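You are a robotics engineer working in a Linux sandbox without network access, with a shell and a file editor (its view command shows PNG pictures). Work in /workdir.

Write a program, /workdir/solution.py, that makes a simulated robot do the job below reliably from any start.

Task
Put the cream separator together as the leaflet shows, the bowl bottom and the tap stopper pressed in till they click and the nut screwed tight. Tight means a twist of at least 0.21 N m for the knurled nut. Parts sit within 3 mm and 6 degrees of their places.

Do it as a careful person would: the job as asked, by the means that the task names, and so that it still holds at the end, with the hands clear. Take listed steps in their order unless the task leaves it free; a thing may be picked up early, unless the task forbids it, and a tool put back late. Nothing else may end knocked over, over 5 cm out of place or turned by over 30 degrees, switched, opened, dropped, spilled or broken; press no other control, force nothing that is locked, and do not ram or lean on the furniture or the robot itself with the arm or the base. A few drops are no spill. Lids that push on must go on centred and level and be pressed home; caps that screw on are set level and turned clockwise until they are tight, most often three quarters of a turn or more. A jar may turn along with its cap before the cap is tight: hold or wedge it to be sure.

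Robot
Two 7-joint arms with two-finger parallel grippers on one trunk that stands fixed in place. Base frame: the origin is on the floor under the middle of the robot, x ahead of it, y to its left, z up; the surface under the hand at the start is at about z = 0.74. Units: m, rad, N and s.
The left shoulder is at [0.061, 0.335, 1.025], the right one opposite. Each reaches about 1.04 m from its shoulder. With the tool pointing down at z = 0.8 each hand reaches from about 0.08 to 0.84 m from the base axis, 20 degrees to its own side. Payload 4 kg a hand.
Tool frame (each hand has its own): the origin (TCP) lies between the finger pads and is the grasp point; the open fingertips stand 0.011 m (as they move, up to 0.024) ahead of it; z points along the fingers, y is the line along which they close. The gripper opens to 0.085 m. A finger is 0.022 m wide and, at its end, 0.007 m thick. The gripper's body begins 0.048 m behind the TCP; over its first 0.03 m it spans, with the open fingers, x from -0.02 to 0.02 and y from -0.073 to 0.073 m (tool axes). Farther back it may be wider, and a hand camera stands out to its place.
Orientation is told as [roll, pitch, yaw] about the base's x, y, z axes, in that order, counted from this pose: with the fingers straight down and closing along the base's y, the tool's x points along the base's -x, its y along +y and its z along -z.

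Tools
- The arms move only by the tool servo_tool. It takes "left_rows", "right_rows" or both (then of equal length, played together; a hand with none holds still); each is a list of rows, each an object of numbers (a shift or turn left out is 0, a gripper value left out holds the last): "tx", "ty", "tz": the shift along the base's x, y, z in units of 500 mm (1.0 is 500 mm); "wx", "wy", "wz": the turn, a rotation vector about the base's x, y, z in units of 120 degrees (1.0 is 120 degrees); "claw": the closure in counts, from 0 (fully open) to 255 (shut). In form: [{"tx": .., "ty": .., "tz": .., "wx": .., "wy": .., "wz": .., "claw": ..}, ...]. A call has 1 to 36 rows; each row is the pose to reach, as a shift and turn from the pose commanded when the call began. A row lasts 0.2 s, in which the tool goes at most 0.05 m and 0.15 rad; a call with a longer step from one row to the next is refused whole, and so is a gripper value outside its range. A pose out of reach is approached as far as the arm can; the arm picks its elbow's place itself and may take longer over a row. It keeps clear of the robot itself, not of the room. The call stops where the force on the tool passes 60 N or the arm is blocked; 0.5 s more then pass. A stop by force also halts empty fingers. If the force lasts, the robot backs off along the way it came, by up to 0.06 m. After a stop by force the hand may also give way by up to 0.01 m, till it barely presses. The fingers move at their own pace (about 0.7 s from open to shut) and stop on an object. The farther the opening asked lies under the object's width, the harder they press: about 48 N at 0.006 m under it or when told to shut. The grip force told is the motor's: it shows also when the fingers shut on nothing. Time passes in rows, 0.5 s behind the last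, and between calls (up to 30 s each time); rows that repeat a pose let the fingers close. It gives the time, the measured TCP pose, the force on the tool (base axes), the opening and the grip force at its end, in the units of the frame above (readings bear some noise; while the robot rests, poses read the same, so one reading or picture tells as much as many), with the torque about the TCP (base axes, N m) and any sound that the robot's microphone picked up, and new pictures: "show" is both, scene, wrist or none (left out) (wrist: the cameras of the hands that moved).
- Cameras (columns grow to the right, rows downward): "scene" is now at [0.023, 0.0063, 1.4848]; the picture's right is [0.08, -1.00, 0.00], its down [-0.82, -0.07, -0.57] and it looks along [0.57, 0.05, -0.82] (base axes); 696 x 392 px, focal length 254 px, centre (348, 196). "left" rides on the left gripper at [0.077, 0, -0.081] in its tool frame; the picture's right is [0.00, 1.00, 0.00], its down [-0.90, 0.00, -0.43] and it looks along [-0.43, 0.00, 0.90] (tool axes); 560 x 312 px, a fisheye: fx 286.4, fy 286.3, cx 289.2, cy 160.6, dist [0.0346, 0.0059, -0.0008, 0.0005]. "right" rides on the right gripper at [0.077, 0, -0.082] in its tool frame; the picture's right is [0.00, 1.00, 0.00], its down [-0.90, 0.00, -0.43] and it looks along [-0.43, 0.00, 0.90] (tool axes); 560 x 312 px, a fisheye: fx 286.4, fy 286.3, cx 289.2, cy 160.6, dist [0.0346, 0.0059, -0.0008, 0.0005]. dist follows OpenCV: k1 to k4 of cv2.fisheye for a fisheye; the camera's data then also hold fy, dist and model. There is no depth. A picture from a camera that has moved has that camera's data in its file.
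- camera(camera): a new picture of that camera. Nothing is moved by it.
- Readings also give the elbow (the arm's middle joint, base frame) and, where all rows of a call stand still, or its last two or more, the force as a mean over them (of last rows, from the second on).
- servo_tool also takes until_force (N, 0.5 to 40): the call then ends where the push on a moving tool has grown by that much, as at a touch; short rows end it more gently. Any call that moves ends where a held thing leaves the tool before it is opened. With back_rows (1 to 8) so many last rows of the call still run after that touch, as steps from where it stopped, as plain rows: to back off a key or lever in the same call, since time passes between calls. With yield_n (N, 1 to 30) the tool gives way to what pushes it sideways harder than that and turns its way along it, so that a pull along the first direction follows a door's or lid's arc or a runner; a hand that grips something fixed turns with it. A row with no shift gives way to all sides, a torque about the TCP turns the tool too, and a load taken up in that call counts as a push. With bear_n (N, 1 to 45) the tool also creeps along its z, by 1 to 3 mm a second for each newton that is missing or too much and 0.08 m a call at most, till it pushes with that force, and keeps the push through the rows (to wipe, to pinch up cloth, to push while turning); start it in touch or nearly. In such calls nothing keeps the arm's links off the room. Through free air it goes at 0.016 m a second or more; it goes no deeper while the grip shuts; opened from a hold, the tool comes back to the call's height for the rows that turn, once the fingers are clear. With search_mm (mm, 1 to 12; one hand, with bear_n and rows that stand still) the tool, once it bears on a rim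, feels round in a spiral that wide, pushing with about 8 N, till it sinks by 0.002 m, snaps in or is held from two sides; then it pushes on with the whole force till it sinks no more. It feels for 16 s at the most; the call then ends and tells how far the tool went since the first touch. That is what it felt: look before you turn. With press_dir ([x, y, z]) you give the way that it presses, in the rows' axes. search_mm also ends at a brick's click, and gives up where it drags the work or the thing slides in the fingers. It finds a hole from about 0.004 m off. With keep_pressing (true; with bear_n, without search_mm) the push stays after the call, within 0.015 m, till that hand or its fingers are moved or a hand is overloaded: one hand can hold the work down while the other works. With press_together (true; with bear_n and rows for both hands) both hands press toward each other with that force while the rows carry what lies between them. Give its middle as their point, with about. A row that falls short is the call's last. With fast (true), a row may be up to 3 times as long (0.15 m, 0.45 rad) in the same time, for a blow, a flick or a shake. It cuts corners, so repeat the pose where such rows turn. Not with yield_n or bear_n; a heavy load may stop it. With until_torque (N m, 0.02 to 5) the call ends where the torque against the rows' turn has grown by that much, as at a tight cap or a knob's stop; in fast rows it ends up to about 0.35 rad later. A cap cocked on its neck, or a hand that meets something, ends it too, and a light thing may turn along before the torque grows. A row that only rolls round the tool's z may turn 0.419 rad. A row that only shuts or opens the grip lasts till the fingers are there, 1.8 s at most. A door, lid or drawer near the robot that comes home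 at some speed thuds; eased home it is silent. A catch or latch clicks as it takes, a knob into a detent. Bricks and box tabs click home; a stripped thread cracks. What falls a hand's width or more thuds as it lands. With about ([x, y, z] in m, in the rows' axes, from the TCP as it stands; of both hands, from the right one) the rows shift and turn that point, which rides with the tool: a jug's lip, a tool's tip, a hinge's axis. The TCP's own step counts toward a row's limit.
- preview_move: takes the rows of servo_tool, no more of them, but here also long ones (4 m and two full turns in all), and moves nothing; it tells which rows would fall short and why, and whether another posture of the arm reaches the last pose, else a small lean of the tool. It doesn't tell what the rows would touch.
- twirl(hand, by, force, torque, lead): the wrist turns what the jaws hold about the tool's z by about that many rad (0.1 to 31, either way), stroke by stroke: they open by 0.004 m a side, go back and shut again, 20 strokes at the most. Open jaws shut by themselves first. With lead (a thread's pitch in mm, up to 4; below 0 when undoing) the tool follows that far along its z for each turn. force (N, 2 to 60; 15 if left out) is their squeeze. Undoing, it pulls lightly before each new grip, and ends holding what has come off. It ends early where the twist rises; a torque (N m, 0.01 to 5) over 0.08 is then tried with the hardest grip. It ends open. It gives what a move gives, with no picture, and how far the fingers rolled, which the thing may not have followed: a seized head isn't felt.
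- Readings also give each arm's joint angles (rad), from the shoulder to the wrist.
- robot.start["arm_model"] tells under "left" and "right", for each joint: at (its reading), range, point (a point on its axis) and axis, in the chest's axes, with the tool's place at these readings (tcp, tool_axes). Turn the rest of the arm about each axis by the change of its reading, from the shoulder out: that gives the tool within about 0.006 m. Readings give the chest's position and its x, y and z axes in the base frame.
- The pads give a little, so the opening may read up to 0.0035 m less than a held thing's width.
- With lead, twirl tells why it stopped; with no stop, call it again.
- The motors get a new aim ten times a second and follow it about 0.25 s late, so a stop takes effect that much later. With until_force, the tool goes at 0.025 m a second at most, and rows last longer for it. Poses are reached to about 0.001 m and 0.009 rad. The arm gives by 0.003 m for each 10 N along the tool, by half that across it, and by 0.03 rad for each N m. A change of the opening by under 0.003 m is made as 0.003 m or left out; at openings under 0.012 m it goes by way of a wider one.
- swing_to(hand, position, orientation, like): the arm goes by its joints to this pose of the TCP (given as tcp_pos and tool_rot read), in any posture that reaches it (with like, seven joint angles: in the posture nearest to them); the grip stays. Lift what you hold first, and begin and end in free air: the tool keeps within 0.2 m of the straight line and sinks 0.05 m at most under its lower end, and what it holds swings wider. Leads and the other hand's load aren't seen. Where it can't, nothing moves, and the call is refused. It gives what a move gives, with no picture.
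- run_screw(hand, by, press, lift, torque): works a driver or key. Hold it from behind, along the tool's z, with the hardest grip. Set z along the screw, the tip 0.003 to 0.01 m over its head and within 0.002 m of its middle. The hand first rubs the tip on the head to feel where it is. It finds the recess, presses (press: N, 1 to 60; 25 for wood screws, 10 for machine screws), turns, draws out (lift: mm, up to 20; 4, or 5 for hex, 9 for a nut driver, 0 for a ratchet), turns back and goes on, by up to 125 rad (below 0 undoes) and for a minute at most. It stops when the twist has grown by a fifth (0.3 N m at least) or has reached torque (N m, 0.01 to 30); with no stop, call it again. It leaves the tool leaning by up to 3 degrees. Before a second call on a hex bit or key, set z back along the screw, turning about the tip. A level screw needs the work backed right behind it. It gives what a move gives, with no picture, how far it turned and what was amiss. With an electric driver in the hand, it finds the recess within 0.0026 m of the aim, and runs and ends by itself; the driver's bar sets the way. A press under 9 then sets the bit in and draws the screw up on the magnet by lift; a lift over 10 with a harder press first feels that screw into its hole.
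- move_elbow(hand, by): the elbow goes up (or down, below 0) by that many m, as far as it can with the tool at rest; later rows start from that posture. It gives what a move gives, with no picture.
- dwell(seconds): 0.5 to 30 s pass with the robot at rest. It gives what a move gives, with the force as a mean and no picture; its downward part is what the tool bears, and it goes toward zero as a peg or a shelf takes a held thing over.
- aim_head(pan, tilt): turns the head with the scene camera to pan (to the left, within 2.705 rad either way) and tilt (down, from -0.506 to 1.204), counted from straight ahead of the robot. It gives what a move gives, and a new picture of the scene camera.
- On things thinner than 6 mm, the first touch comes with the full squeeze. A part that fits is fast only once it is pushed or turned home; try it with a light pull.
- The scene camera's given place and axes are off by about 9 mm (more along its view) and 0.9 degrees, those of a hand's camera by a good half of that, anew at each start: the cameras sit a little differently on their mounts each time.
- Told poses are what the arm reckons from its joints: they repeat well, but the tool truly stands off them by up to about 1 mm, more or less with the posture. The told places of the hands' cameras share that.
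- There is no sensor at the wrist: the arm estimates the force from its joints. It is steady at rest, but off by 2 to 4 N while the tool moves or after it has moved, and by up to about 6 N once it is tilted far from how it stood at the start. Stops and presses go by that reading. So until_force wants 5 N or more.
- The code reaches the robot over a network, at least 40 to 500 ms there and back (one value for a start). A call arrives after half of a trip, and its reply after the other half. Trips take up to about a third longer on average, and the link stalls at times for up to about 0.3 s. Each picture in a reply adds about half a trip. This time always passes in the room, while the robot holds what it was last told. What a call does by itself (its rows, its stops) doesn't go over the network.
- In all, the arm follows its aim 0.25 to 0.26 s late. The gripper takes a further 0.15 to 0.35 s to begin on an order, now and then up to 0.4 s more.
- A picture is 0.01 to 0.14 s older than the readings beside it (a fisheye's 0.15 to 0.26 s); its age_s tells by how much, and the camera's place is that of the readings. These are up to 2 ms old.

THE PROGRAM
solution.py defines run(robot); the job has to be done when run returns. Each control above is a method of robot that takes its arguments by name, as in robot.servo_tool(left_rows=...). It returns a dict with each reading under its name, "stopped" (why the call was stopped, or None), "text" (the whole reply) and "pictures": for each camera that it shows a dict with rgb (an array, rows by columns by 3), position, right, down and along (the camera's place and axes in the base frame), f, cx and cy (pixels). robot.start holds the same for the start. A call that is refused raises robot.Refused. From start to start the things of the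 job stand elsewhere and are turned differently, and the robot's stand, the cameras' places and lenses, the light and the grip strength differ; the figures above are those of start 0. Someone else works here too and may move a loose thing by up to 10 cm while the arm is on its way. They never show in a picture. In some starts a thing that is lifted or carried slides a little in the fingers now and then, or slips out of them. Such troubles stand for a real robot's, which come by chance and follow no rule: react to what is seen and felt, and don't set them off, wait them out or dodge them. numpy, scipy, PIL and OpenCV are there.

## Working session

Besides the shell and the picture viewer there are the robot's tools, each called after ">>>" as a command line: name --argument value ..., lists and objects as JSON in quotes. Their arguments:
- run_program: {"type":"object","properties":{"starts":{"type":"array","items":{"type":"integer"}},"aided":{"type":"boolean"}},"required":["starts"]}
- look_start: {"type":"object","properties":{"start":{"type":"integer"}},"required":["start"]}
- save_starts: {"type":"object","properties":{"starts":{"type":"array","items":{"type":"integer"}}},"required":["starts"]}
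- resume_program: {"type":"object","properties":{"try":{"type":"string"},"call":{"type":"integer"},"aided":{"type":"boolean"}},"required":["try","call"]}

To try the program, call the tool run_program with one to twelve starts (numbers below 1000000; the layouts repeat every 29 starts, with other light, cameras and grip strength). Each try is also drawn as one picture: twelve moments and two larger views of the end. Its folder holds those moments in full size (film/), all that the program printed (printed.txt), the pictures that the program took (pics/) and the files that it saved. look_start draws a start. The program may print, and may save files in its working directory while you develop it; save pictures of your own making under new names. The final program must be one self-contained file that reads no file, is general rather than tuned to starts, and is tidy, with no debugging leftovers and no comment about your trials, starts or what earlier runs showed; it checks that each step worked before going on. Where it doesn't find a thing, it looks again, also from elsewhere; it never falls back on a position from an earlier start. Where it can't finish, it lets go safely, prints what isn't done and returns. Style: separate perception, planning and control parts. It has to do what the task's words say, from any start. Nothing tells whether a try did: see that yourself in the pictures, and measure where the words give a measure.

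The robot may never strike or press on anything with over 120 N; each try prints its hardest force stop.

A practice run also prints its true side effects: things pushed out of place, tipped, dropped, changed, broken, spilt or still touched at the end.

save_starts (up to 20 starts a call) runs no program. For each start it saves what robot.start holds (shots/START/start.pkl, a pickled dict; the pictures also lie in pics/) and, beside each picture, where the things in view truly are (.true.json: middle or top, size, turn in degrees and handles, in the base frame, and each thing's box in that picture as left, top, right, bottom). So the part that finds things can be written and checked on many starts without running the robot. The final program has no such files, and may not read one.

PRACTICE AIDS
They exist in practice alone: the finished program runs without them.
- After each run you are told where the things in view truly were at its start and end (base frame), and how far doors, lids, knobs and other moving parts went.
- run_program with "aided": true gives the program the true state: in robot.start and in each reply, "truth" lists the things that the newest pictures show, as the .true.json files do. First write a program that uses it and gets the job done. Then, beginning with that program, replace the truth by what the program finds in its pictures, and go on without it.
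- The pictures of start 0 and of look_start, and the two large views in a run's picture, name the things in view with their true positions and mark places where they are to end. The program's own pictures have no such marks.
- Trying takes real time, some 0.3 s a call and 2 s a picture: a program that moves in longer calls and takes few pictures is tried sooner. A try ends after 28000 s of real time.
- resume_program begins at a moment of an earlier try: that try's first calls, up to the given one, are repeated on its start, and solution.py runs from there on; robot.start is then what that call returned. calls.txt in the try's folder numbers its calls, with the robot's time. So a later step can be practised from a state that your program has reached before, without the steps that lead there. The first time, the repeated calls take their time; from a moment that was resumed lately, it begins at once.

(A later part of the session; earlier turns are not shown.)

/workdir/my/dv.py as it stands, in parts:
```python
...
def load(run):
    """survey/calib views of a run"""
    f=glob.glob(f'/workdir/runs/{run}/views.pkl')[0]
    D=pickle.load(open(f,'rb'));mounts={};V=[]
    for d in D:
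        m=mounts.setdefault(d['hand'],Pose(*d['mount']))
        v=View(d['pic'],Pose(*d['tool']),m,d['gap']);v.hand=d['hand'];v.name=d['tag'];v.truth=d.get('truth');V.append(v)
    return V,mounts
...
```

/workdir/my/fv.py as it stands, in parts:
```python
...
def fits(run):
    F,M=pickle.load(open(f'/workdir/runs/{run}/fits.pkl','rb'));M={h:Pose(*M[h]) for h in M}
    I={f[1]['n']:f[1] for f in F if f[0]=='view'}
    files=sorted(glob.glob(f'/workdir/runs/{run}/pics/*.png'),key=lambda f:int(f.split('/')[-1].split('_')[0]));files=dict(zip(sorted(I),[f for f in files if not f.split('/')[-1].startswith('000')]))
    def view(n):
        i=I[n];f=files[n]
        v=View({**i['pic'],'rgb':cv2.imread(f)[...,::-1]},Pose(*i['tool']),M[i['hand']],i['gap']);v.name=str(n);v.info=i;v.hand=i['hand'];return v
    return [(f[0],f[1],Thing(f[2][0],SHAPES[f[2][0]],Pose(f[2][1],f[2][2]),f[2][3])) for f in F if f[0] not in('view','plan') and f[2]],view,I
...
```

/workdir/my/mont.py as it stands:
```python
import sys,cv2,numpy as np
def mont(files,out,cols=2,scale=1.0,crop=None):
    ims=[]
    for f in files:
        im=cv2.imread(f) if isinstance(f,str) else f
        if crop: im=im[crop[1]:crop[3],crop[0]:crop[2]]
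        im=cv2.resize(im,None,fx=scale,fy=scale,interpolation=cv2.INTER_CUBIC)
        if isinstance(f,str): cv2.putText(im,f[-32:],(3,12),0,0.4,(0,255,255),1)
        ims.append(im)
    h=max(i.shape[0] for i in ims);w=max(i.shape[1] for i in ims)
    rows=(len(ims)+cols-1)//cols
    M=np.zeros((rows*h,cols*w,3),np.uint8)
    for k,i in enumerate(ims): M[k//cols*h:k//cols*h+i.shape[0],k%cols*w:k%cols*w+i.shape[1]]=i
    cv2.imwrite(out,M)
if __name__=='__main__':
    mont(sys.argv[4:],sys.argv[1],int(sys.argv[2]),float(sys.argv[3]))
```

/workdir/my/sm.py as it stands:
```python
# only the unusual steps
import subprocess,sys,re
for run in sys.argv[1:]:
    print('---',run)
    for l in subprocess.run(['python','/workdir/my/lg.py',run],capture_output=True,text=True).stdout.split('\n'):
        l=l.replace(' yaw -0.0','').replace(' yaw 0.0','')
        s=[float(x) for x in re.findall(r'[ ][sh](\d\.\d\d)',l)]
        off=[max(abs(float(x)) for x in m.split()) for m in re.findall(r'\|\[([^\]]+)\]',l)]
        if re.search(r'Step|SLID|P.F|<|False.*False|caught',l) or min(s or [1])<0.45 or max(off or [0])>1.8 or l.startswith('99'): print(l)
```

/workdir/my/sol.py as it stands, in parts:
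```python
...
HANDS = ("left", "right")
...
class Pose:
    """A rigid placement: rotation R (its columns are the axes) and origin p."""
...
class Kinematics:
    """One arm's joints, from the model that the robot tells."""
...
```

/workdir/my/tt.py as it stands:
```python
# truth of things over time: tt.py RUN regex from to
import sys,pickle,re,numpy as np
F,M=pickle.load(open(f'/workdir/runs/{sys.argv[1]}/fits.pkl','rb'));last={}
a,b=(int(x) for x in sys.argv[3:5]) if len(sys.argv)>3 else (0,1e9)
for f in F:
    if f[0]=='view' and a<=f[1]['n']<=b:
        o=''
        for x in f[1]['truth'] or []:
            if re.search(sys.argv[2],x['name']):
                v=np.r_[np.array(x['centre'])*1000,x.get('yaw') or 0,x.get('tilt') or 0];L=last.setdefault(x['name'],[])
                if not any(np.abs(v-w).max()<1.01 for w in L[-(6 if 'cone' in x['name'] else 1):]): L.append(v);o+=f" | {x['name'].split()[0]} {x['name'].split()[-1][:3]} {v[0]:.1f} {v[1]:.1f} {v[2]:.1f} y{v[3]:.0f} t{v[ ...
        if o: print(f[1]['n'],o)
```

View /workdir/my/a.png

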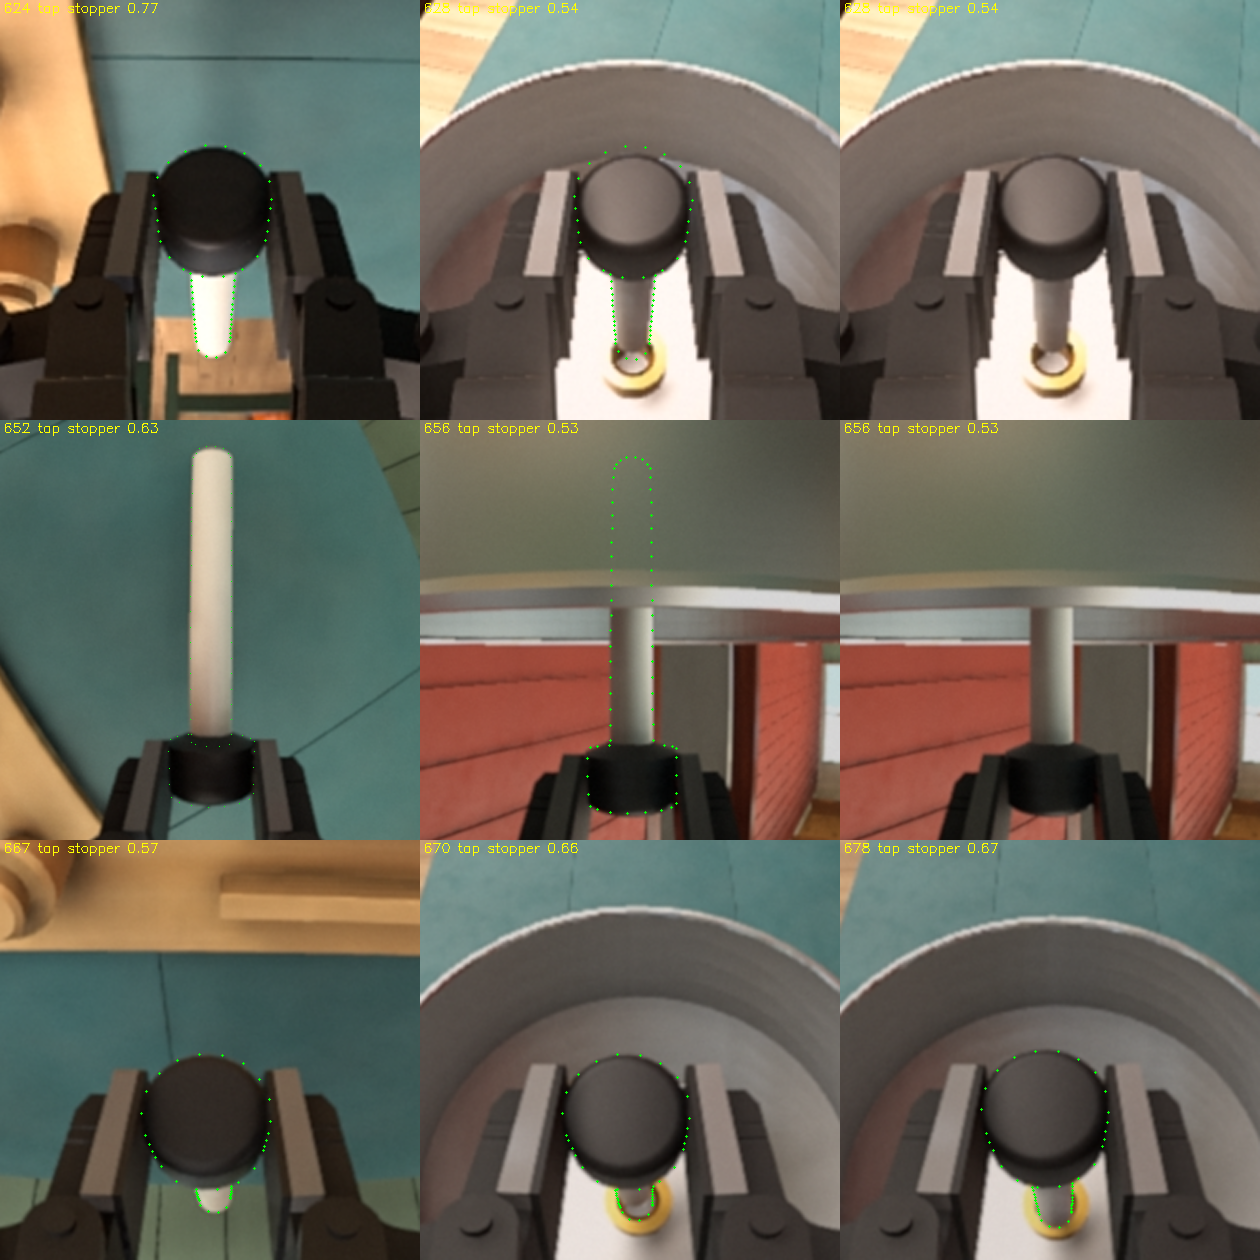

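```bash
cd /workdir && grep -A3 "search_mm" runs/01[7-9]*/log.txt runs/02*/log.txt | grep -E "rests|went since" | sed -E 's/.*runs\///; s/\/log.txt[-:]/ /; s/t[0-9]+ w[0-9]+ servo.*first touch//' | cut -c1-120 | paste - - | cut -c1-200; python my/sm.py 029_start2042 029_start2034 029_start2046 029_start2037| cut -c1-700 | grep -v '^17@'
```

```text
017_start2 221 : [-0.001, -0.0006, -0.0005]	017_start2 ##   milk distributor: rests 4.5 mm over its place
017_start2 229 : [-0.0002, 0.0007, -0.0002]	017_start2 ##   milk distributor: rests 4.4 mm over its place
017_start2 237 : [-0.0004, 0.0005, -0.0004]	017_start2 ##   milk distributor: rests 3.8 mm over its place
017_start2 245 : [0.0013, -0.0003, -0.0006]	017_start2 ##   milk distributor: rests 3.0 mm over its place
017_start2 253 : [-0.0005, -0.0007, -0.0002]	017_start2 ##   milk distributor: rests 2.7 mm over its place
017_start2 261 : [-0.0007, 0.0006, -0.0003]	017_start2 ##   milk distributor: rests 2.4 mm over its place
017_start7 621 : [0.0003, -0.0004, -0.0008]	017_start7 ##   milk tank: rests -2.1 mm over its place
018_start14 649 : [-0.0037, 0.0098, -0.003]	018_start14 ##   tap stopper: rests 14.7 mm over its place
018_start14 657 : [0.0039, 0.0013, -0.0066]	018_start14 ##   tap stopper: rests -2.1 mm over its place
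019_start20 704 : [0.0003, 0.0044, -0.007]	019_start20 ##   milk tank: rests 3.8 mm over its place
019_start20 755 : [-0.0007, 0.0002, -0.0174]	019_start20 ##   milk tank: rests 9.4 mm over its place
019_start20 763 : [0.0006, 0.0012, -0.0074]	019_start20 ##   milk tank: rests 3.8 mm over its place
019_start20 811 : [-0.0002, -0.0016, -0.0008]	019_start20 ##   milk tank: rests 2.4 mm over its place
019_start20 883 : [-0.0032, 0.0001, -0.0026]	019_start20 ##   milk float: rests 0.4 mm over its place
019_start20 929 : [-0.0038, 0.0027, -0.0032]	019_start20 ##   milk float: rests 0.5 mm over its place
019_start20 956 : [-0.0021, 0.0008, -0.0047]	019_start20 ##   milk tank: rests -2.0 mm over its place
019_start20 1001 : [0.0002, 0.0051, -0.0246]	019_start20 ##   milk tank: rests 7.2 mm over its place
020_start22 159 : [-0.001, -0.0005, -0.045]	020_start22 ##   milk distributor: rests -0.1 mm over its place
027_start9 659 : [-0.0032, 0.0023, -0.0013]	027_start9 ##   tap stopper: rests 14.2 mm over its place
027_start9 667 : [-0.0031, 0.0017, -0.0016]	027_start9 ##   tap stopper: rests 12.7 mm over its place
029_start2031 195 : [0.0, 0.0001, -0.0339]	029_start2031 ##   milk distributor: rests 0.1 mm over its place
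029_start2042 367 : [-0.0014, 0.0007, -0.0077]	029_start2042 ##   cone disc: rests 3.9 mm over its place
029_start2044 199 : [-0.0003, 0.0003, -0.0015]	029_start2044 ##   milk distributor: rests 1.7 mm over its place
029_start2044 673 : [-0.0031, 0.0047, -0.0009]	029_start2044 ##   tap stopper: rests 13.6 mm over its place
029_start2046 169 : [-0.0018, -0.0017, -0.0447]	029_start2046 ##   milk distributor: rests -0.5 mm over its place
029_start2047 456 : [0.0013, -0.0004, -0.0084]	029_start2047 ##   skim milk spout: rests -4.4 mm over its place
029_start2047 631 : [-0.0024, 0.0036, -0.0018]	029_start2047 ##   tap stopper: rests 1.9 mm over its place
--- 029_start2042
0@72 PrT c2.4 l66 h0.48 <88 reach> <90 reach> |Step 1: the arm was stopped on its way.@90 <91 reach> <93 reach> |Step 1: the arm was stopped on its way.@93 <94 reach> <96 reach> |Step 1: the arm was stopped on its way.@96 h0.52 |rests -0.6 PrT c0.5 l15 h0.68 h0.73 |rests 1.2 |[0. 0.8 1.5] t0.1 s0.82 |pressed 20: -1.5 True |[ 0.2 -0.1 0.9] t0.1 s0.72
1@158 PrT c2.2 l-42 h0.72 <173 left> |Step 2: the rubber ring slipped out of the fingers.@174 PrT c2.1 l-42 h0.62 h0.53 |rests 4.2 |[-0.3 0.1 0.3] t1.6 s0.67
7@345 PrT c0.8 l-24 h0.28 h0.27 <366 left> |rests 36.1 |rests 3.9 |[ 0.2 0.7 -5.1] t0.5 s0.47 |[ 0.1 -0.2 -4.6] t1.1 s0.46 |Step 8: the cone disc does not sit right.@382 PlT c3.0 l45 h0.64 h0.76 |rests -0.3 |[ 0.1 -0. -0.1] t0.8 s0.74
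14@599 PlT c0.2 l-0 h0.57 h0.51SLID |rests 0.0 |[-0.2 -0.8 0.2] t0.6 s0.67 |yaw -0.1 s0.67 |yaw 0.7 s0.73
16@655 PlT c0.3 l12 h0.31 h0.27 |rests 0.4 |[ 0.2 -0.6 0.8] t1.0 s0.54 |yaw -0.6 s0.79 |yaw 0.7 s0.73
--- 029_start2034
0@72 PrT c2.7 l-66 h0.43 h0.43 |rests 2.7 |[0.2 0. 3.3] t0.1 s0.62 |pressed 20: -3.3 True |[0. 0.1 0.3] t0.1 s0.82
1@115 PrT c2.0 l-42 h0.71SLID h0.65 |rests 5.0 |[-1.7 2.1 1.2] t1.0 s0.53 |[-1.4 1.2 4. ] t0.9 s0.50 |Step 2: the rubber ring does not sit right.@150 PrT c7.1 l-48 h0.51 <170 left> |Step 2: the rubber ring slipped out of the fingers.@171 |[-0.5 -0.6 1. ] t0.8 s0.68
16@561 PlT c0.2 l6 h0.40 h0.38 |rests 0.5 |[-0.1 0.1 0.4] t0.4 s0.66 |yaw 0.1 s0.83 |yaw 0.1 s0.77
--- 029_start2046
0@72 PlT c2.5 l-66 h0.54 h0.65SLID |rests 1.6 |[0.1 0. 1.6] t0.2 s0.74 |pressed 20: -2.0 True |[-0.2 0.1 0.8] t0.2 s0.81
11@387 PlT c1.6 l0 |Step 12: the knurled nut is not where it was.@395 PlT c1.6 l0 h0.81 h0.80 |rests 8.9 |6.3  |3.7  |0.4 the twist at the wri |[ 0. -0. -0.1] t0.5 s0.79
16@554 PlT c0.2 l6 h0.45 h0.43 |rests 0.0 |[ 1. -0.2 1.6] t0.8 s0.59 |yaw 0.8 s0.83 |yaw 0.3 s0.79
--- 029_start2037
2@145 PlT c0.6 l20 h0.59 h0.63 |rests 0.2 |[ 0.4 -0.6 0.1] t0.1 s0.41 |[ 0.7 -0.5 0.7] t0.8 s0.43
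14@472 PlT c0.2 l0 |Step 15: the float chamber is not where it was.@478 PlT c0.1 l0 h0.56 h0.53 |rests -0.9 |[ 1.3 0.5 -0.2] t0.1 s0.73 |yaw 0.2 s0.67 |yaw -1.0 s0.77
```

```bash
cd /workdir && python my/lg.py 029_start2042 84 100 | cut -c1-260; grep -E "^(88|90) " runs/029_start2042/log.txt | cut -c1-700; python my/lg.py 029_start2042 358 372; python my/tt.py 029_start2042 'cone' 345 400 | cut -c1-300;  python my/lg.py 029_start2047 447 462; python my/tt.py 029_start2047 'skim' 440 465
```

```text
84 t208 r1 p[494.4 -49.3 770.9] F[-0.4 0.7 0.1] g13.5
85 t211 r4 {until_force: 18.0} p[462. -47. 802.7] F[0.9 0.7 -2.1] g13.5
  held bowl bottom s0.48 d[0. 0.1 0. ] r[-0.3 0.1 0.1]
88 t217 r27 p[462.6 -46. 827.1] F[1.  1.4 -2.1] g13.5 right hand out of reach, approached as far as the arm can: row 2 (row 2: the arm would meet the robots body; short by 0.024 m and 0.0 rad)
90 t220 r3 p[462.6 -46.2 826.9] F[0.9 1.4 -2.2] g13.5 right hand out of reach, approached as far as the arm can: row 1 (row 1: the arm would meet the robots body; short by 0.015 m and 0.0 rad)
## Step 1: the arm was stopped on its way.
91 t221 r28 p[462.6 -46.2 826.9] F[0.9 1.5 -2.2] g13.5 right hand out of reach, approached as far as the arm can: row 1 (row 1: the arm would meet the robots body; short by 0.024 m and 0.0 rad)
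93 t224 r3 p[462.6 -46.2 826.9] F[0.9 1.4 -2.2] g13.5 right hand out of reach, approached as far as the arm can: row 1 (row 1: the arm would meet the robots body; short by 0.015 m and 0.0 rad)
## Step 1: the arm was stopped on its way.
94 t226 r19 p[472.2 -44.5 829.7] F[0.5 0.2 -1.7] g13.5 right hand out of reach, approached as far as the arm can: row 2 (row 2: the arm would meet the robots body; short by 0.009 m and 0.122 rad) the right forearm leant on somethi
96 t228 r3 p[471.8 -43.9 829.7] F[0.4 0.8 -1.1] g13.5 right hand out of reach, approached as far as the arm can: row 1 (row 1: the arm would meet the robots body; short by 0.015 m and 0.0 rad)
## Step 1: the arm was stopped on its way.
97 t233 r17 p[529.6 -53.2 818.7] F[-0.7 0.5 -0.5] g13.5
  held bowl bottom s0.52 d[0.1 0.2 0. ] r[-0.  0.  0.4]
100 t236 r1 p[529.5 -52.9 817.5] F[-1.2 0.8 -0.6] g13.5
88 t217 w493 servo_tool right {'right_rows': 27} p[462.6 -46.  827.1] F[ 1.   1.4 -2.1] g13.5  right hand out of reach, approached as far as the arm can: row 2 (row 2: the arm would meet the robot's body; short by 0.024 m and 0.0 rad)
90 t220 w495 servo_tool right {'right_rows': 3} p[462.6 -46.2 826.9] F[ 0.9  1.4 -2.2] g13.5  right hand out of reach, approached as far as the arm can: row 1 (row 1: the arm would meet the robot's body; short by 0.015 m and 0.0 rad)
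358 t760 r3 {until_force: 18.0} p[585.4 -351.4 825.2] F[-0.5 1.4 0. ] g53.5
  held cone disc s0.28 d[-0.1 0.3 -0.1] r[-0.9 -0.1 0. ]
361 t769 r27 p[676.1 43.4 930. ] F[-1.  1.2 2.9] g53.5
  held cone disc s0.27 d[-0.1 0.1 -0.1] r[-0.1 -0.1 -0. ]
364 t773 r1 p[675.8 43.6 929.3] F[-1.  1.1 2.7] g53.5
365 t775 r8 {until_force: 8.0} p[676.  43.9 917.1] F[-1.1 1.3 1.5] g52.5 STOP r5 force
366 t776 r2 p[676.  43.8 917.6] F[-0.7 1.6 1.5] g61.1 STOP r2 the held thing left the tool; the commanded pose is now the
##  cone disc: rests 36.1 mm over its place
367 t782 r3 {bear_n: 8.0, search_mm: 4} p[674.9 51.1 880.5] F[-0.2 0.6 3. ] g55.1 STOP r3 it sank and bears again, or is held from two sides; the com the right tool went since the first touch: [-0.0014, 0.0007, -0.0077]
368 t783 r1 {until_force: 8.0} p[674.6 51.1 885.4] F[-0.9 0.4 0.8] g55.1
##  cone disc: rests 3.9 mm over its place
369 t784 r1 p[674.6 51.1 885.1] F[-0.7 0.3 0.8] g55.1
370 t786 r1 p[674.6 51.1 885.3] F[-0.7 0.4 1.1] g68.0
371 t787 r3 p[674.6 51.5 930.6] F[0.3 0.6 0.6] g68.0
345  | cone dis 675.0 50.0 863.0 y-112 t0 | cone dis 675.0 50.0 871.0 y-111 t0 | cone dis 492.0 -354.0 770.0 y-88 t0 | cone dis 675.0 49.0 859.0 y-78 t0 | cone dis 676.0 50.0 867.0 y-67 t0 | cone dis 576.0 -352.0 772.0 y-89 t32
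360  | cone dis 576.0 -353.0 818.0 y-92 t33
363  | cone dis 675.0 50.0 863.0 y-112 t0 | cone dis 675.0 50.0 871.0 y-111 t0 | cone dis 492.0 -354.0 770.0 y-88 t0 | cone dis 675.0 49.0 859.0 y-78 t0 | cone dis 676.0 50.0 867.0 y-67 t0 | cone dis 677.0 54.0 925.0 y159 t18
373  | cone dis 675.0 50.0 863.0 y-109 t0 | cone dis 675.0 50.0 871.0 y-109 t0 | cone dis 675.0 51.0 859.0 y-77 t0 | cone dis 675.0 50.0 867.0 y-70 t0 | cone dis 675.0 50.0 910.0 y134 t51
376  | cone dis 492.0 -354.0 770.0 y-88 t0
447 t996 l1 p[750.3 142.8 820.8] F[-0.1 0.7 2.6] g4.0
448 t998 l3 {until_force: 18.0} p[749.7 142.3 866. ] F[-0.3 1.8 -0.7] g4.0
  held skim milk spout s0.71 d[-0.3 -0.5 -0.1] r[0.8 -0.5 -0.9]
451 t1007 l28 p[531.9 -12.4 935.1] F[0.6 0.7 -1.4] g3.1
  held skim milk spout s0.37 d[-6.1 0.2 12.9] r[1.9 1.4 -3. ] SLID
455 t1014 l5 {until_force: 8.0} p[535.  -9.6 927.3] F[-0.2 1.2 2.1] g2.8 STOP r5 force c
##  skim milk spout: rests 2.4 mm over its place
456 t1018 l3 {bear_n: 8.0, search_mm: 4} p[536.2 -9.9 919. ] F[0.4 1.7 0.8] g2.8 STOP r3 it sank and bears again, or is held from two sides; the comm the left tool went since the first touch: [0.0013, -0.0004, -0.0084]
457 t1019 l1 {until_force: 8.0} p[535.8 -9.8 920.5] F[-0.7 1.6 -0.5] g2.8
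##  skim milk spout: rests -4.4 mm over its place
458 t1020 l1 p[535.9 -9.8 920.7] F[-0.8 1.6 -0.4] g2.8
459 t1021 l1 p[536.  -9.8 920.8] F[-0.6 1.5 0.4] g13.9
460 t1022 l3 p[536.1 -9.9 966.2] F[0.3 0.6 -0.3] g13.9
440  | skim spo 748.0 100.0 774.0 y-178 t0
450  | skim spo 749.0 102.0 819.0 y-177 t0
453  | skim spo 571.0 -10.0 878.0 y-90 t9
462  | skim spo 577.0 -16.0 865.0 y-93 t0
```

```bash
cd /workdir && cat src/e_kinematics.py
```

```text
# ======================================================================================
# Planning: what the arms reach
# ======================================================================================

TOOL_DOWN = np.diag([-1.0, 1.0, -1.0])


def tool_axes(camera_side, lean=0.0):
    """Tool orientation with the camera toward a heading and the fingers leaning toward that side."""
    return turn_z(camera_side + np.pi) @ turn_y(lean) @ TOOL_DOWN


def rows_between(a, b, step=0.04, twist=0.13):
    """How many rows of a servo call it takes to get from one pose to another."""
    return max(np.linalg.norm(b.p - a.p) / step, np.linalg.norm(rotvec_of(b.R @ a.R.T)) / twist)


def glide(start, end, step=0.04, twist=0.13):
    """Poses on the straight way from one pose to another."""
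    rotvec, count = rotvec_of(end.R @ start.R.T), int(rows_between(start, end, step, twist)) + 1
    return [Pose(start.p + (end.p - start.p) * k / count, turn(rotvec * k / count) @ start.R)
            for k in range(1, count)] + [end]


class Kinematics:
    """One arm's joints, from the model that the robot tells."""

    STRETCH = 0.734

    def __init__(self, model, chest):
        points = chest.place(model["point"])
        self.shoulder = np.r_[points[0, :2], points[1, 2]]
        self.upper = np.linalg.norm(points[3] - points[1])
        self.fore = np.linalg.norm(points[5] - points[3])
        self.hand = np.linalg.norm(chest.place(model["tcp"]) - points[5])
        self.mirror = np.sign(np.dot(model["axis"][6], model["tool_axes"][2]))

    def upright_posture(self, p, R):
        """Joint angles with the elbow at its highest, for one or many tool poses, and the arm's stretch."""
        z, y = R[..., 2], R[..., 1]
        line = p - self.hand * z - self.shoulder
        stretch = np.linalg.norm(line, axis=-1)
        d = np.clip(stretch, 0.15, self.upper + self.fore - 1e-4)
        pan, out = np.arctan2(line[..., 1], line[..., 0]), np.hypot(line[..., 0], line[..., 1])
        lift = np.arctan2(out, line[..., 2]) - np.arccos((self.upper ** 2 + d * d - self.fore ** 2)
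                                                         / (2 * self.upper * d))
        bend = np.arccos((d * d - self.upper ** 2 - self.fore ** 2) / (2 * self.upper * self.fore))
        slope = lift + bend
        fore = np.stack([np.sin(slope) * np.cos(pan), np.sin(slope) * np.sin(pan), np.cos(slope)], -1)
        hinge, wrist = np.stack([-np.sin(pan), np.cos(pan), 0 * pan], -1), unit(np.cross(fore, z))

        def about(axis, a, b):
            return np.arctan2((np.cross(a, b) * axis).sum(-1), (a * b).sum(-1))

        joints = [-self.mirror * pan, lift, 0 * pan, bend, self.mirror * about(fore, hinge, wrist),
                  np.arccos(np.clip((fore * z).sum(-1), -1, 1)), self.mirror * about(z, -wrist, y)]
        return np.stack(joints, -1), stretch

    def tool_pose(self, joints):
        """The tool's pose in a posture with the elbow at its highest."""
        pan, lift, _, bend, roll, pitch, spin = joints * [-self.mirror, 1, 1, 1, self.mirror, 1, self.mirror]
        upper, fore = (np.sin(slope) * level(pan) + np.cos(slope) * UP for slope in (lift, lift + bend))
        wrist = turn(fore * roll) @ level(pan + np.pi / 2)
        z = turn(wrist * pitch) @ fore
        y = turn(z * spin) @ -wrist
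        return Pose(self.shoulder + self.upper * upper + self.fore * fore + self.hand * z, np.c_[np.cross(y, z), y, z])

    def sweep(self, start, end):
        """Poses on the way from one pose to another when all joints turn evenly."""
        (a, _), (b, _) = self.upright_posture(start.p, start.R), self.upright_posture(end.p, end.R)
        shares = np.linspace(0, 1, 13)
        poses = [self.tool_pose(a + (b - a) * share) for share in shares]
        rows = np.cumsum([0] + [rows_between(*pair) + 1e-6 for pair in zip(poses, poses[1:])])
        shares = np.interp(np.linspace(0, rows[-1], int(rows[-1]) + 2), rows, shares)
        return [self.tool_pose(a + (b - a) * share) for share in shares[1:-1]] + [end]

    def strain(self, p, R):
        """How awkward tool poses are for the arm: 0 at ease, infinite where out of reach."""
        joints, stretch = self.upright_posture(p, R)
        _, lift, _, bend, roll, pitch, spin = np.moveaxis(joints, -1, 0)
        overs = ((stretch - 0.68) / 0.04, (bend - 2.15) / 0.25, (pitch - 1.75) / 0.2, (0.45 - pitch) / 0.25,
                 (np.abs(spin) - 2.4) / 0.35, (np.abs(roll) - 1.9) / 0.6, (0.2 - lift) / 0.3)
        cost = sum(np.maximum(over, 0) ** 2 for over in overs)
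        beyond = (stretch > self.STRETCH) | (bend > 2.47) | (pitch > 2.0) | (np.abs(spin) > 2.95) | (
            np.abs(roll) > 2.8)
        return np.where(beyond, np.inf, cost)

    def within_reach(self, pose, stretch=0.715):
        """The pose, drawn level toward the shoulder if it lies too far out."""
        line = pose.p - self.hand * pose.axis - self.shoulder
        out = np.hypot(line[0], line[1])
        allowed = np.sqrt(max(stretch ** 2 - line[2] ** 2, 0.01))
        return pose.shifted(min(0.0, allowed - out) * level(heading(line)))

    def eased(self, pose, height):
        """The pose lifted to a height, and drawn in or leaned outward as far as the arm needs."""
        lifted = pose.raised(height - pose.p[2])
        outward = level(heading(pose.p - self.shoulder) - np.pi / 2)
        for lean in np.arange(0, 45, 5) * DEG:
            leaned = lifted.turned(turn(outward * lean), lifted.p)
            if np.isfinite(self.strain(leaned.p, leaned.R)):
                return leaned
        return self.within_reach(lifted)

    def forearm(self, pose):
        """Where the forearm lies at a tool pose: the wrist, with z toward the elbow."""
        (pan, lift, *_), _ = self.upright_posture(pose.p, pose.R)
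        elbow = self.shoulder + self.upper * (np.sin(lift) * level(-self.mirror * pan) + np.cos(lift) * UP)
        wrist = pose.p - self.hand * pose.axis
        return Pose(wrist, turn(swing(UP, elbow - wrist)))

    def can_follow(self, path):
        """Whether the arm gets along the path without meeting a limit or flipping its wrist."""
        p, R = np.array([pose.p for pose in path]), np.array([pose.R for pose in path])
        joints, _ = self.upright_posture(p, R)
        return np.isfinite(self.strain(p, R)[2:]).all() and np.abs(np.diff(joints, axis=0)).max(initial=0) < 0.9
```

```bash
cd /workdir && grep -E "^94 " runs/029_start2042/log.txt | cut -c1-700; grep -h -o -E "the (left|right) \w+ (leant|lean|met|touch)[^;]*" runs/*/log.txt | sort | uniq -c; grep -c "meet the robot" runs/*/log.txt | grep -v ':0'; grep -h -o -E "\(row [0-9]+: [^;)]*" runs/01[789]*/log.txt runs/02*/log.txt | sed 's/row [0-9]*//' | sort | uniq -c; python my/tt.py 029_start2042 'cone' 150 350 | grep -E "t[1-9]" | cut -c1-300; grep -n -E "rest cone" runs/029_start2042/log.txt | tail -22 | cut -c1-110
```

```text
94 t226 w502 servo_tool right {'right_rows': 19} p[472.2 -44.5 829.7] F[ 0.5  0.2 -1.7] g13.5  right hand out of reach, approached as far as the arm can: row 2 (row 2: the arm would meet the robot's body; short by 0.009 m and 0.122 rad) the right forearm leant on something, up to 12 N
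      1 the right forearm leant on something, up to 12 N
runs/020_start3/log.txt:2
runs/029_start2042/log.txt:6
      2 (: joint 1 at its end (1 is at the shoulder
      8 (: the arm would meet the robot's body
205  | cone dis 576.0 -352.0 772.0 y-89 t32
257  | cone dis 574.0 -172.0 815.0 y-88 t0 | cone dis 576.0 -352.0 772.0 y-89 t32
267  | cone dis 675.0 50.0 859.0 y-78 t0 | cone dis 576.0 -352.0 772.0 y-89 t32
285  | cone dis 675.0 49.0 923.0 y-114 t0 | cone dis 675.0 50.0 859.0 y-78 t0 | cone dis 576.0 -352.0 772.0 y-89 t32
310  | cone dis 675.0 49.0 859.0 y-78 t0 | cone dis 675.0 50.0 923.0 y-69 t0 | cone dis 576.0 -352.0 772.0 y-89 t32
332  | cone dis 489.0 -264.0 815.0 y-88 t0 | cone dis 576.0 -352.0 772.0 y-89 t32
342  | cone dis 675.0 50.0 871.0 y-111 t0 | cone dis 675.0 49.0 859.0 y-78 t0 | cone dis 576.0 -352.0 772.0 y-89 t32
308:   rest cone disc True s0.77 p[ 486.8 -173.9  761.5] d[-0.8 -0.3 -0. ] t0.0
309:   rest cone disc True s0.78 p[ 489.4 -263.4  761.5] d[-0.3  1.1  0. ] t0.0
314:   rest cone disc True s0.77 p[ 486.7 -173.9  761.5] d[-0.1  0.  -0. ] t0.0
315:   rest cone disc True s0.77 p[ 489.3 -263.5  761.5] d[-0.2 -0.1  0. ] t0.0
337:   rest cone disc True s0.82 p[ 489.9 -263.8  761.5] d[ 0.6 -0.3 -0. ] t0.0
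338:   rest cone disc True s0.55 p[ 577.3 -261.7  761.5] d[-0.1 -0.5 -0. ] t0.0
339:   rest cone disc True s0.37 p[ 581.  -352.8  761.7] d[ 1.5 -1.   0.6] t3.9
345:   rest cone disc True s0.83 p[ 490.  -263.9  761.5] d[ 0.1 -0.1  0. ] t0.0
346:   rest cone disc True s0.50 p[ 577.3 -261.7  761.5] d[ 0. -0. -0.] t0.0
347:   rest cone disc True s0.36 p[ 581.9 -353.3  762.9] d[ 0.9 -0.5  1.2] t5.8
370:   rest cone disc True s0.67 p[ 489.2 -263.8  761.5] d[-0.8  0.1 -0. ] t0.0
371:   rest cone disc True s0.84 p[ 491.6 -353.6  761.5] d[-0.4  0.7  0. ] t0.0
376:   rest cone disc True s0.69 p[ 489.2 -263.8  761.5] d[-0.  0. -0.] t0.0
377:   rest cone disc True s0.83 p[ 491.6 -353.6  761.5] d[-0.   0.1 -0. ] t0.0
401:   rest cone disc True s0.79 p[ 491.5 -354.4  761.4] d[-0.1 -0.8 -0.1] t0.0
402:   rest cone disc True s0.34 p[ 582.6 -352.3  763.3] d[0.7 1.  0.4] t12.8
407:   rest cone disc True s0.76 p[ 491.6 -354.2  761.2] d[ 0.1  0.2 -0.2] t0.0
408:   rest cone disc True s0.38 p[ 582.7 -352.3  763.8] d[0.1 0.1 0.5] t16.4
465:   rest cone disc True s0.58 p[669.   49.1 906.3] d[ 0.3  0.4 -0.6] t51.0
471:   rest cone disc True s0.60 p[669.4  49.3 905.5] d[ 0.3  0.2 -0.8] t49.9
496:   rest cone disc True s0.75 p[ 491.9 -354.5  761.5] d[ 0.3 -0.3  0.3] t0.0
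501:   rest cone disc True s0.76 p[ 491.6 -354.6  761.5] d[-0.3 -0.  -0. ] t0.0
```

```bash
cd /workdir/my && export OMP_NUM_THREADS=1 && cat dv.py | head -30; grep -B3 "meet the robot" ../runs/020_start3/log.txt | cut -c1-250; cat > t26.py <<'E'
from dv import *
st=pickle.load(open('/workdir/runs/029_start2042/state00.pkl','rb'));rd=st['readings'];chest=Pose(rd['chest position'],np.array(rd['chest axes']).T)
K={h:Kinematics(rd['arm_model'][h],chest) for h in HANDS};k=K['right'];print(k.shoulder,k.upper,k.fore,k.hand)
rows=[]
for f in sorted(glob.glob('/workdir/runs/0[12]*/fits.pkl')):
    if f.split('/')[-2]<'017':continue
    F,M=pickle.load(open(f,'rb'))
    for x in F:
        if x[0]=='view':
            i=x[1];t=Pose(*i['tool']);w=t.p-k.hand*t.axis;rows.append((np.hypot(*w[:2]),f.split('/')[-2],i['n'],i['hand'],w*1000,t.p*1000,t.axis*10,np.array(i['q'])))
rows.sort(key=lambda r:r[0])
for r in rows[:25]:print(f'{r[0]:.3f}',*r[1:])
print(len(rows),[sum(r[0]<d for r in rows) for d in(.25,.28,.3,.33,.36)])
E
python t26.py
```

```text
import sys,pickle,glob,time;sys.path.insert(0,'/workdir/my')
import sol;from sol import *
from mont import mont
np.set_printoptions(precision=3,suppress=True,linewidth=170)
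R0=np.diag([-1.,1.,-1.])
def rpy2R(r): return Rotation.from_euler('xyz',r).as_matrix()@R0
def nominal():
    a=np.array([-0.4305,0,0.9026]);a/=np.linalg.norm(a);r=np.array([0,1.,0]);return Pose([0.0768,0,-0.0815],np.c_[r,np.cross(a,r),a])
def oldviews(run,mounts,src='tcp'):
    out=[]
    for f in sorted(glob.glob(f'/workdir/runs/{run}/v_*.pkl')):
        d=pickle.load(open(f,'rb'));h=d['cam']
        if h=='scene':continue
        p=d['pic'];tool=Pose(d[h+'_tcp_pos'],rpy2R(d[h+'_tool_rot']))
        if src!='tcp':
            M=np.c_[p['right'],p['down'],p['along']];u,_,w=np.linalg.svd(M);t2=Pose(p['position'],u@w)@nominal().inverse()
            tool=t2 if src=='cam' else Pose(tool.p,t2.R)
        v=View(p,tool,mounts[h],d[h+'_finger_gap']);v.hand=h;v.name=f.split('/')[-1][2:-4];v.d=d;out.append(v)
    return out
def draw(v,things,scale=2,crop=None,others=(),text=None,size=None):
    im=np.clip(v.rgb[...,::-1],0,255).astype(np.uint8)
    x0=y0=0
    if crop is not None:
        c=v.project(crop[0]);r=int(np.clip(crop[1]/np.linalg.norm(crop[0]-v.camera.p)*286,15,156))
        x0=int(np.clip(c[0]-r,0,560-2*r));y0=int(np.clip(c[1]-r,0,312-2*r));im=im[y0:y0+2*r,x0:x0+2*r]
        scale=(size or 400)/(2*r)
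    im=cv2.resize(im,None,fx=scale,fy=scale,interpolation=cv2.INTER_CUBIC)
    for t in things:
        P,_,_,w,_=t.shape.edges(t.pose.local(v.camera.p));P=t.pose.place(P)
        for u,k in zip(v.project(P),w):
906 t1823 w3037 servo_tool left {'left_rows': 2} p[512.8 -12.4 810.9] F[-0.6 -0.7  0.7] g49.3  
   held milk float s0.52 d[ 4.8 -0.2  4.1] r[  0.3 -11.7   0. ] SLID
908 t1830 w3053 servo_tool left {'left_rows': 22} p[504.2 206.3 871.7] F[-2.3  1.2  0.5] g49.3  
909 t1834 w3056 servo_tool left {'left_rows': 13} p[488.  111.6 822. ] F[-1.6  1.5  1.9] g49.3  left hand out of reach, approached as far as the arm can: row 12 (row 12: the arm would meet the robot's body; short by 0.006 m and 0.0 rad)
910 t1834 w3056 servo_tool left {'left_rows': 2} p[488.1 111.6 822.4] F[-1.5  1.5  1.8] g49.3  
911 t1836 w3058 servo_tool left {'left_rows': 3} p[487.9 111.2 867.3] F[ 0.1  3.1 -0.5] g49.3  
## Step 16: the arm was stopped on its way.
912 t1837 w3059 servo_tool left {'left_rows': 4} p[487.1 111.2 822.5] F[1.3 2.1 1.7] g49.3  left hand out of reach, approached as far as the arm can: row 3 (row 3: the arm would meet the robot's body; short by 0.006 m and 0.0 rad)
[ 0.06  -0.33   1.025] 0.4208097919361516 0.3143421569456273 0.30950072852265403
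0.204 020_start22 1625 left [ 204.004    0.319 1197.506] [359.667  -0.051 930.   ] [ 5.029 -0.012 -8.643] [ 0.944  0.356 -0.271  2.019  0.89   0.778 -1.847]
0.205 020_start22 1042 left [ 204.606    0.997 1196.708] [360.267   0.749 929.2  ] [ 5.029 -0.008 -8.643] [ 1.035  0.346 -0.154  2.025  0.848  0.745 -1.803]
0.205 020_start22 1334 left [ 204.709    0.831 1197.973] [359.567   0.149 930.   ] [ 5.003 -0.022 -8.658] [ 1.155  0.337  0.002  2.026  0.778  0.707 -1.74 ]
0.205 020_start22 896 left [ 204.741   -0.043 1197.418] [359.867   0.049 929.6  ] [ 5.012  0.003 -8.653] [ 1.159  0.339  0.005  2.025  0.778  0.709 -1.74 ]
0.205 020_start22 1552 left [ 204.741   -0.262 1197.318] [359.867   0.449 929.5  ] [ 5.012  0.023 -8.653] [ 1.171  0.339  0.021  2.026  0.773  0.705 -1.737]
0.205 020_start22 1262 left [ 205.241    0.612 1197.718] [360.367   0.549 929.9  ] [ 5.012 -0.002 -8.653] [ 1.011  0.347 -0.183  2.023  0.855  0.754 -1.812]
0.206 020_start22 749 left [ 205.544    1.032 1197.881] [359.867   0.349 929.6  ] [ 4.986 -0.022 -8.668] [ 0.942  0.354 -0.269  2.019  0.881  0.777 -1.834]
0.206 020_start22 1479 left [ 205.744    0.822 1198.482] [360.067   0.449 930.2  ] [ 4.986 -0.012 -8.668] [ 0.986  0.349 -0.211  2.019  0.857  0.761 -1.812]
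0.206 020_start22 1187 left [ 205.844    1.122 1198.182] [360.167   0.749 929.9  ] [ 4.986 -0.012 -8.668] [ 0.922  0.356 -0.293  2.018  0.888  0.785 -1.84 ]
0.206 020_start22 969 left [ 205.94     1.343 1198.078] [360.267   0.349 929.8  ] [ 4.986 -0.032 -8.668] [ 0.925  0.358 -0.29   2.018  0.89   0.782 -1.845]
0.206 020_start22 823 left [ 206.009    1.424 1197.871] [360.867   0.249 929.9  ] [ 5.003 -0.038 -8.658] [ 0.944  0.354 -0.264  2.019  0.883  0.775 -1.833]
0.206 020_start22 1407 left [ 206.443    2.097 1198.179] [360.767   0.949 929.9  ] [ 4.986 -0.037 -8.668] [ 0.927  0.354 -0.283  2.021  0.89   0.775 -1.84 ]
0.207 020_start22 1114 left [ 206.88     0.825 1198.489] [360.667   0.449 929.9  ] [ 4.969 -0.012 -8.678] [ 1.086  0.34  -0.082  2.021  0.805  0.726 -1.763]
0.216 018_start2 94 left [ 208.277  -55.974 1338.681] [ 362.6  -55.6 1070.4] [ 4.986  0.012 -8.668] [ 1.208  0.272  0.009  1.593  0.536  1.134 -1.393]
0.219 027_start6 624 right [ 148.442  161.62  1343.418] [ 303.564  162.797 1075.6  ] [ 5.012  0.038 -8.653] [ 1.581  0.475  0.318  1.29   0.379  1.271 -1.395]
0.227 020_start22 1549 left [ 204.605   98.35  1197.304] [360.267  99.649 929.8  ] [ 5.029  0.042 -8.643] [ 1.086  0.171  0.089  2.278  0.866  0.571 -1.717]
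0.227 020_start22 1039 left [ 204.071   99.598 1197.296] [360.267  99.349 930.1  ] [ 5.047 -0.008 -8.633] [ 0.922  0.173 -0.098  2.276  0.913  0.595 -1.761]
0.227 020_start22 1622 left [ 204.304   99.819 1197.506] [359.967  99.449 930.   ] [ 5.029 -0.012 -8.643] [ 0.808  0.18  -0.225  2.272  0.937  0.613 -1.792]
0.227 020_start22 893 left [ 204.741   99.057 1197.518] [359.867  99.149 929.7  ] [ 5.012  0.003 -8.653] [ 1.025  0.171  0.021  2.278  0.88   0.578 -1.73 ]
0.228 017_start5 675 right [ 221.995  -49.762 1222.296] [ 505.   -49.4 1097. ] [ 9.144  0.012 -4.048] [ 0.674  0.255 -0.445  2.08   1.623  1.03   0.939]
0.228 020_start22 1259 left [ 204.773   99.821 1197.563] [360.167  99.449 929.9  ] [ 5.021 -0.012 -8.648] [ 0.892  0.175 -0.129  2.274  0.915  0.599 -1.766]
0.228 020_start22 1331 left [ 204.909  100.031 1197.973] [359.767  99.349 930.   ] [ 5.003 -0.022 -8.658] [ 1.063  0.168  0.068  2.279  0.866  0.567 -1.712]
0.228 020_start22 1184 left [ 205.244   99.722 1197.782] [359.567  99.349 929.5  ] [ 4.986 -0.012 -8.668] [ 0.784  0.182 -0.25   2.269  0.932  0.618 -1.784]
0.228 020_start22 966 left [ 205.404   99.831 1197.97 ] [360.267  99.149 930.   ] [ 5.004 -0.022 -8.658] [ 0.787  0.182 -0.246  2.269  0.932  0.616 -1.787]
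0.229 020_start22 1476 left [ 205.744   99.422 1198.182] [360.067  99.049 929.9  ] [ 4.986 -0.012 -8.668] [ 0.862  0.176 -0.161  2.271  0.911  0.602 -1.763]
8289 [np.int64(34), np.int64(69), np.int64(88), np.int64(118), np.int64(207)]
```

```bash
cd /workdir/my && export OMP_NUM_THREADS=1 && cat >> t26.py <<'E'
print('low wrists')
R=[r for r in rows if r[4][2]<1190 and r[0]<0.36];R.sort(key=lambda r:r[0])
for r in R[:22]:print(f'{r[0]:.3f}',*r[1:])
print('events')
for r in rows:
    if (r[1],r[2]) in(('029_start2042',87),('029_start2042',83),('029_start2042',99),('020_start3',907)) or r[1]=='029_start2042' and 78<r[2]<100: print(f'{r[0]:.3f}',*r[1:])
E
python t26.py | sed -n '/low wrists/,$p' | cut -c1-190; ls ../runs/029_start2042/film | head -20
```

```text
low wrists
0.244 029_start2042 87 right [ 242.896  -24.745 1020.238] [461.634 -46.904 802.4  ] [ 7.067 -0.716 -7.038] [ 1.676  1.005  0.965  2.192  0.274 -0.103  1.613]
0.245 029_start2042 82 right [ 244.157  -24.126 1020.997] [462.234 -46.304 802.5  ] [ 7.046 -0.717 -7.06 ] [ 1.672  1.002  0.965  2.189  0.318 -0.099  1.576]
0.252 017_start5 115 left [ 213.561 -134.265  893.369] [512.5 -54.1 893.5] [9.659 2.59  0.004] [1.543 1.216 0.464 1.658 1.37  1.18  0.354]
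0.263 020_start20 696 left [260.06   40.403 969.21 ] [466.059 258.974 894.5  ] [ 6.656  7.062 -2.414] [1.164 0.923 0.276 2.175 1.283 1.131 0.124]
0.263 020_start20 701 left [260.276  40.399 969.71 ] [466.159 258.874 894.4  ] [ 6.652  7.059 -2.433] [1.169 0.923 0.283 2.175 1.281 1.124 0.127]
0.266 020_start16 1240 left [ 261.68    49.788 1177.618] [416.807  50.16  909.8  ] [ 5.012  0.012 -8.653] [ 1.223  0.358  0.36   2.11   0.693  0.454 -1.497]
0.266 020_start16 1465 left [ 261.445   51.55  1177.005] [417.107  50.56  909.5  ] [ 5.029 -0.032 -8.643] [ 1.19   0.354  0.318  2.114  0.728  0.457 -1.534]
0.267 020_start16 1167 left [ 262.053   48.784 1177.573] [416.907  49.96  909.6  ] [ 5.003  0.038 -8.658] [ 1.232  0.36   0.37   2.108  0.679  0.452 -1.491]
0.267 020_start16 1386 left [ 261.741   51.137 1177.304] [417.407  50.46  909.8  ] [ 5.03  -0.022 -8.643] [ 1.236  0.358  0.377  2.112  0.684  0.443 -1.494]
0.267 020_start16 1690 left [ 261.779   51.34  1177.616] [416.907  50.66  909.8  ] [ 5.012 -0.022 -8.653] [ 1.124  0.349  0.232  2.108  0.777  0.482 -1.58 ]
0.267 020_start16 1021 left [ 262.386   51.551 1178.081] [416.707  50.56  909.8  ] [ 4.986 -0.032 -8.668] [ 1.117  0.351  0.229  2.107  0.768  0.48  -1.567]
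0.267 020_start16 1094 left [ 262.482   51.526 1177.418] [417.607  50.66  909.6  ] [ 5.012 -0.028 -8.653] [ 1.23   0.358  0.372  2.112  0.686  0.445 -1.489]
0.268 020_start16 1611 left [ 262.953   51.116 1178.536] [417.007  50.56  910.1  ] [ 4.977 -0.018 -8.673] [ 1.234  0.356  0.377  2.11   0.668  0.447 -1.471]
0.268 020_start16 1313 left [ 263.421   51.353 1177.989] [417.207  50.36  909.4  ] [ 4.969 -0.032 -8.678] [ 1.225  0.358  0.367  2.11   0.674  0.447 -1.478]
0.268 020_start16 1538 left [ 263.621   50.434 1178.59 ] [417.407  50.06  910.   ] [ 4.969 -0.012 -8.678] [ 1.222  0.358  0.363  2.107  0.67   0.45  -1.475]
0.268 020_start16 942 left [ 263.721   50.28  1178.19 ] [417.507  50.06  909.6  ] [ 4.969 -0.007 -8.678] [ 1.22   0.358  0.361  2.107  0.674  0.45  -1.477]
0.275 017_start2 132 left [ 275.245  -10.61  1023.796] [496.6 -25.6 808. ] [ 7.152 -0.484 -6.972] [ 0.696  0.857 -0.449  2.     1.88   0.948  1.639]
0.276 017_start2 137 left [ 275.379  -11.535 1023.615] [496.3 -25.4 807.3] [ 7.138 -0.448 -6.989] [ 0.703  0.855 -0.44   1.998  1.876  0.942  1.641]
0.276 018_start12 87 right [ 274.981  -28.884 1034.918] [493.  -49.4 816.2] [ 7.044 -0.663 -7.067] [1.07  0.737 0.171 2.129 1.815 0.571 0.349]
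0.277 018_start12 82 right [ 274.701  -31.61  1034.26 ] [493.6 -49.6 816.2] [ 7.073 -0.581 -7.046] [1.079 0.738 0.185 2.135 1.845 0.562 0.325]
0.279 020_start21 834 left [276.306  38.422 970.305] [556.796 145.402 895.   ] [ 9.063  3.457 -2.433] [0.941 0.909 0.012 2.129 1.817 1.29  0.103]
0.279 020_start21 829 left [276.584  37.138 969.605] [556.896 145.002 894.9  ] [ 9.057  3.485 -2.414] [0.942 0.911 0.014 2.128 1.815 1.29  0.103]
events
0.244 029_start2042 87 right [ 242.896  -24.745 1020.238] [461.634 -46.904 802.4  ] [ 7.067 -0.716 -7.038] [ 1.676  1.005  0.965  2.192  0.274 -0.103  1.613]
0.245 029_start2042 82 right [ 244.157  -24.126 1020.997] [462.234 -46.304 802.5  ] [ 7.046 -0.717 -7.06 ] [ 1.672  1.002  0.965  2.189  0.318 -0.099  1.576]
0.388 020_start3 907 left [ 382.543  -64.621 1086.83 ] [512.464 -11.955 810.9  ] [ 4.198  1.702 -8.915] [ 0.73   0.813 -0.251  1.607  0.925  0.829  1.168]
0.701 029_start2042 99 right [ 650.351 -261.434 1011.832] [529.134 -52.804 818.   ] [-3.917  6.741 -6.263] [ 0.342  1.096  0.457  1.285 -1.129  1.588  2.545]
00_0s.png
01_43s.png
02_90s.png
03_135s.png
04_261s.png
05_391s.png
06_603s.png
07_829s.png
08_1022s.png
09_1246s.png
10_1535s.png
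11_1744s.png
```

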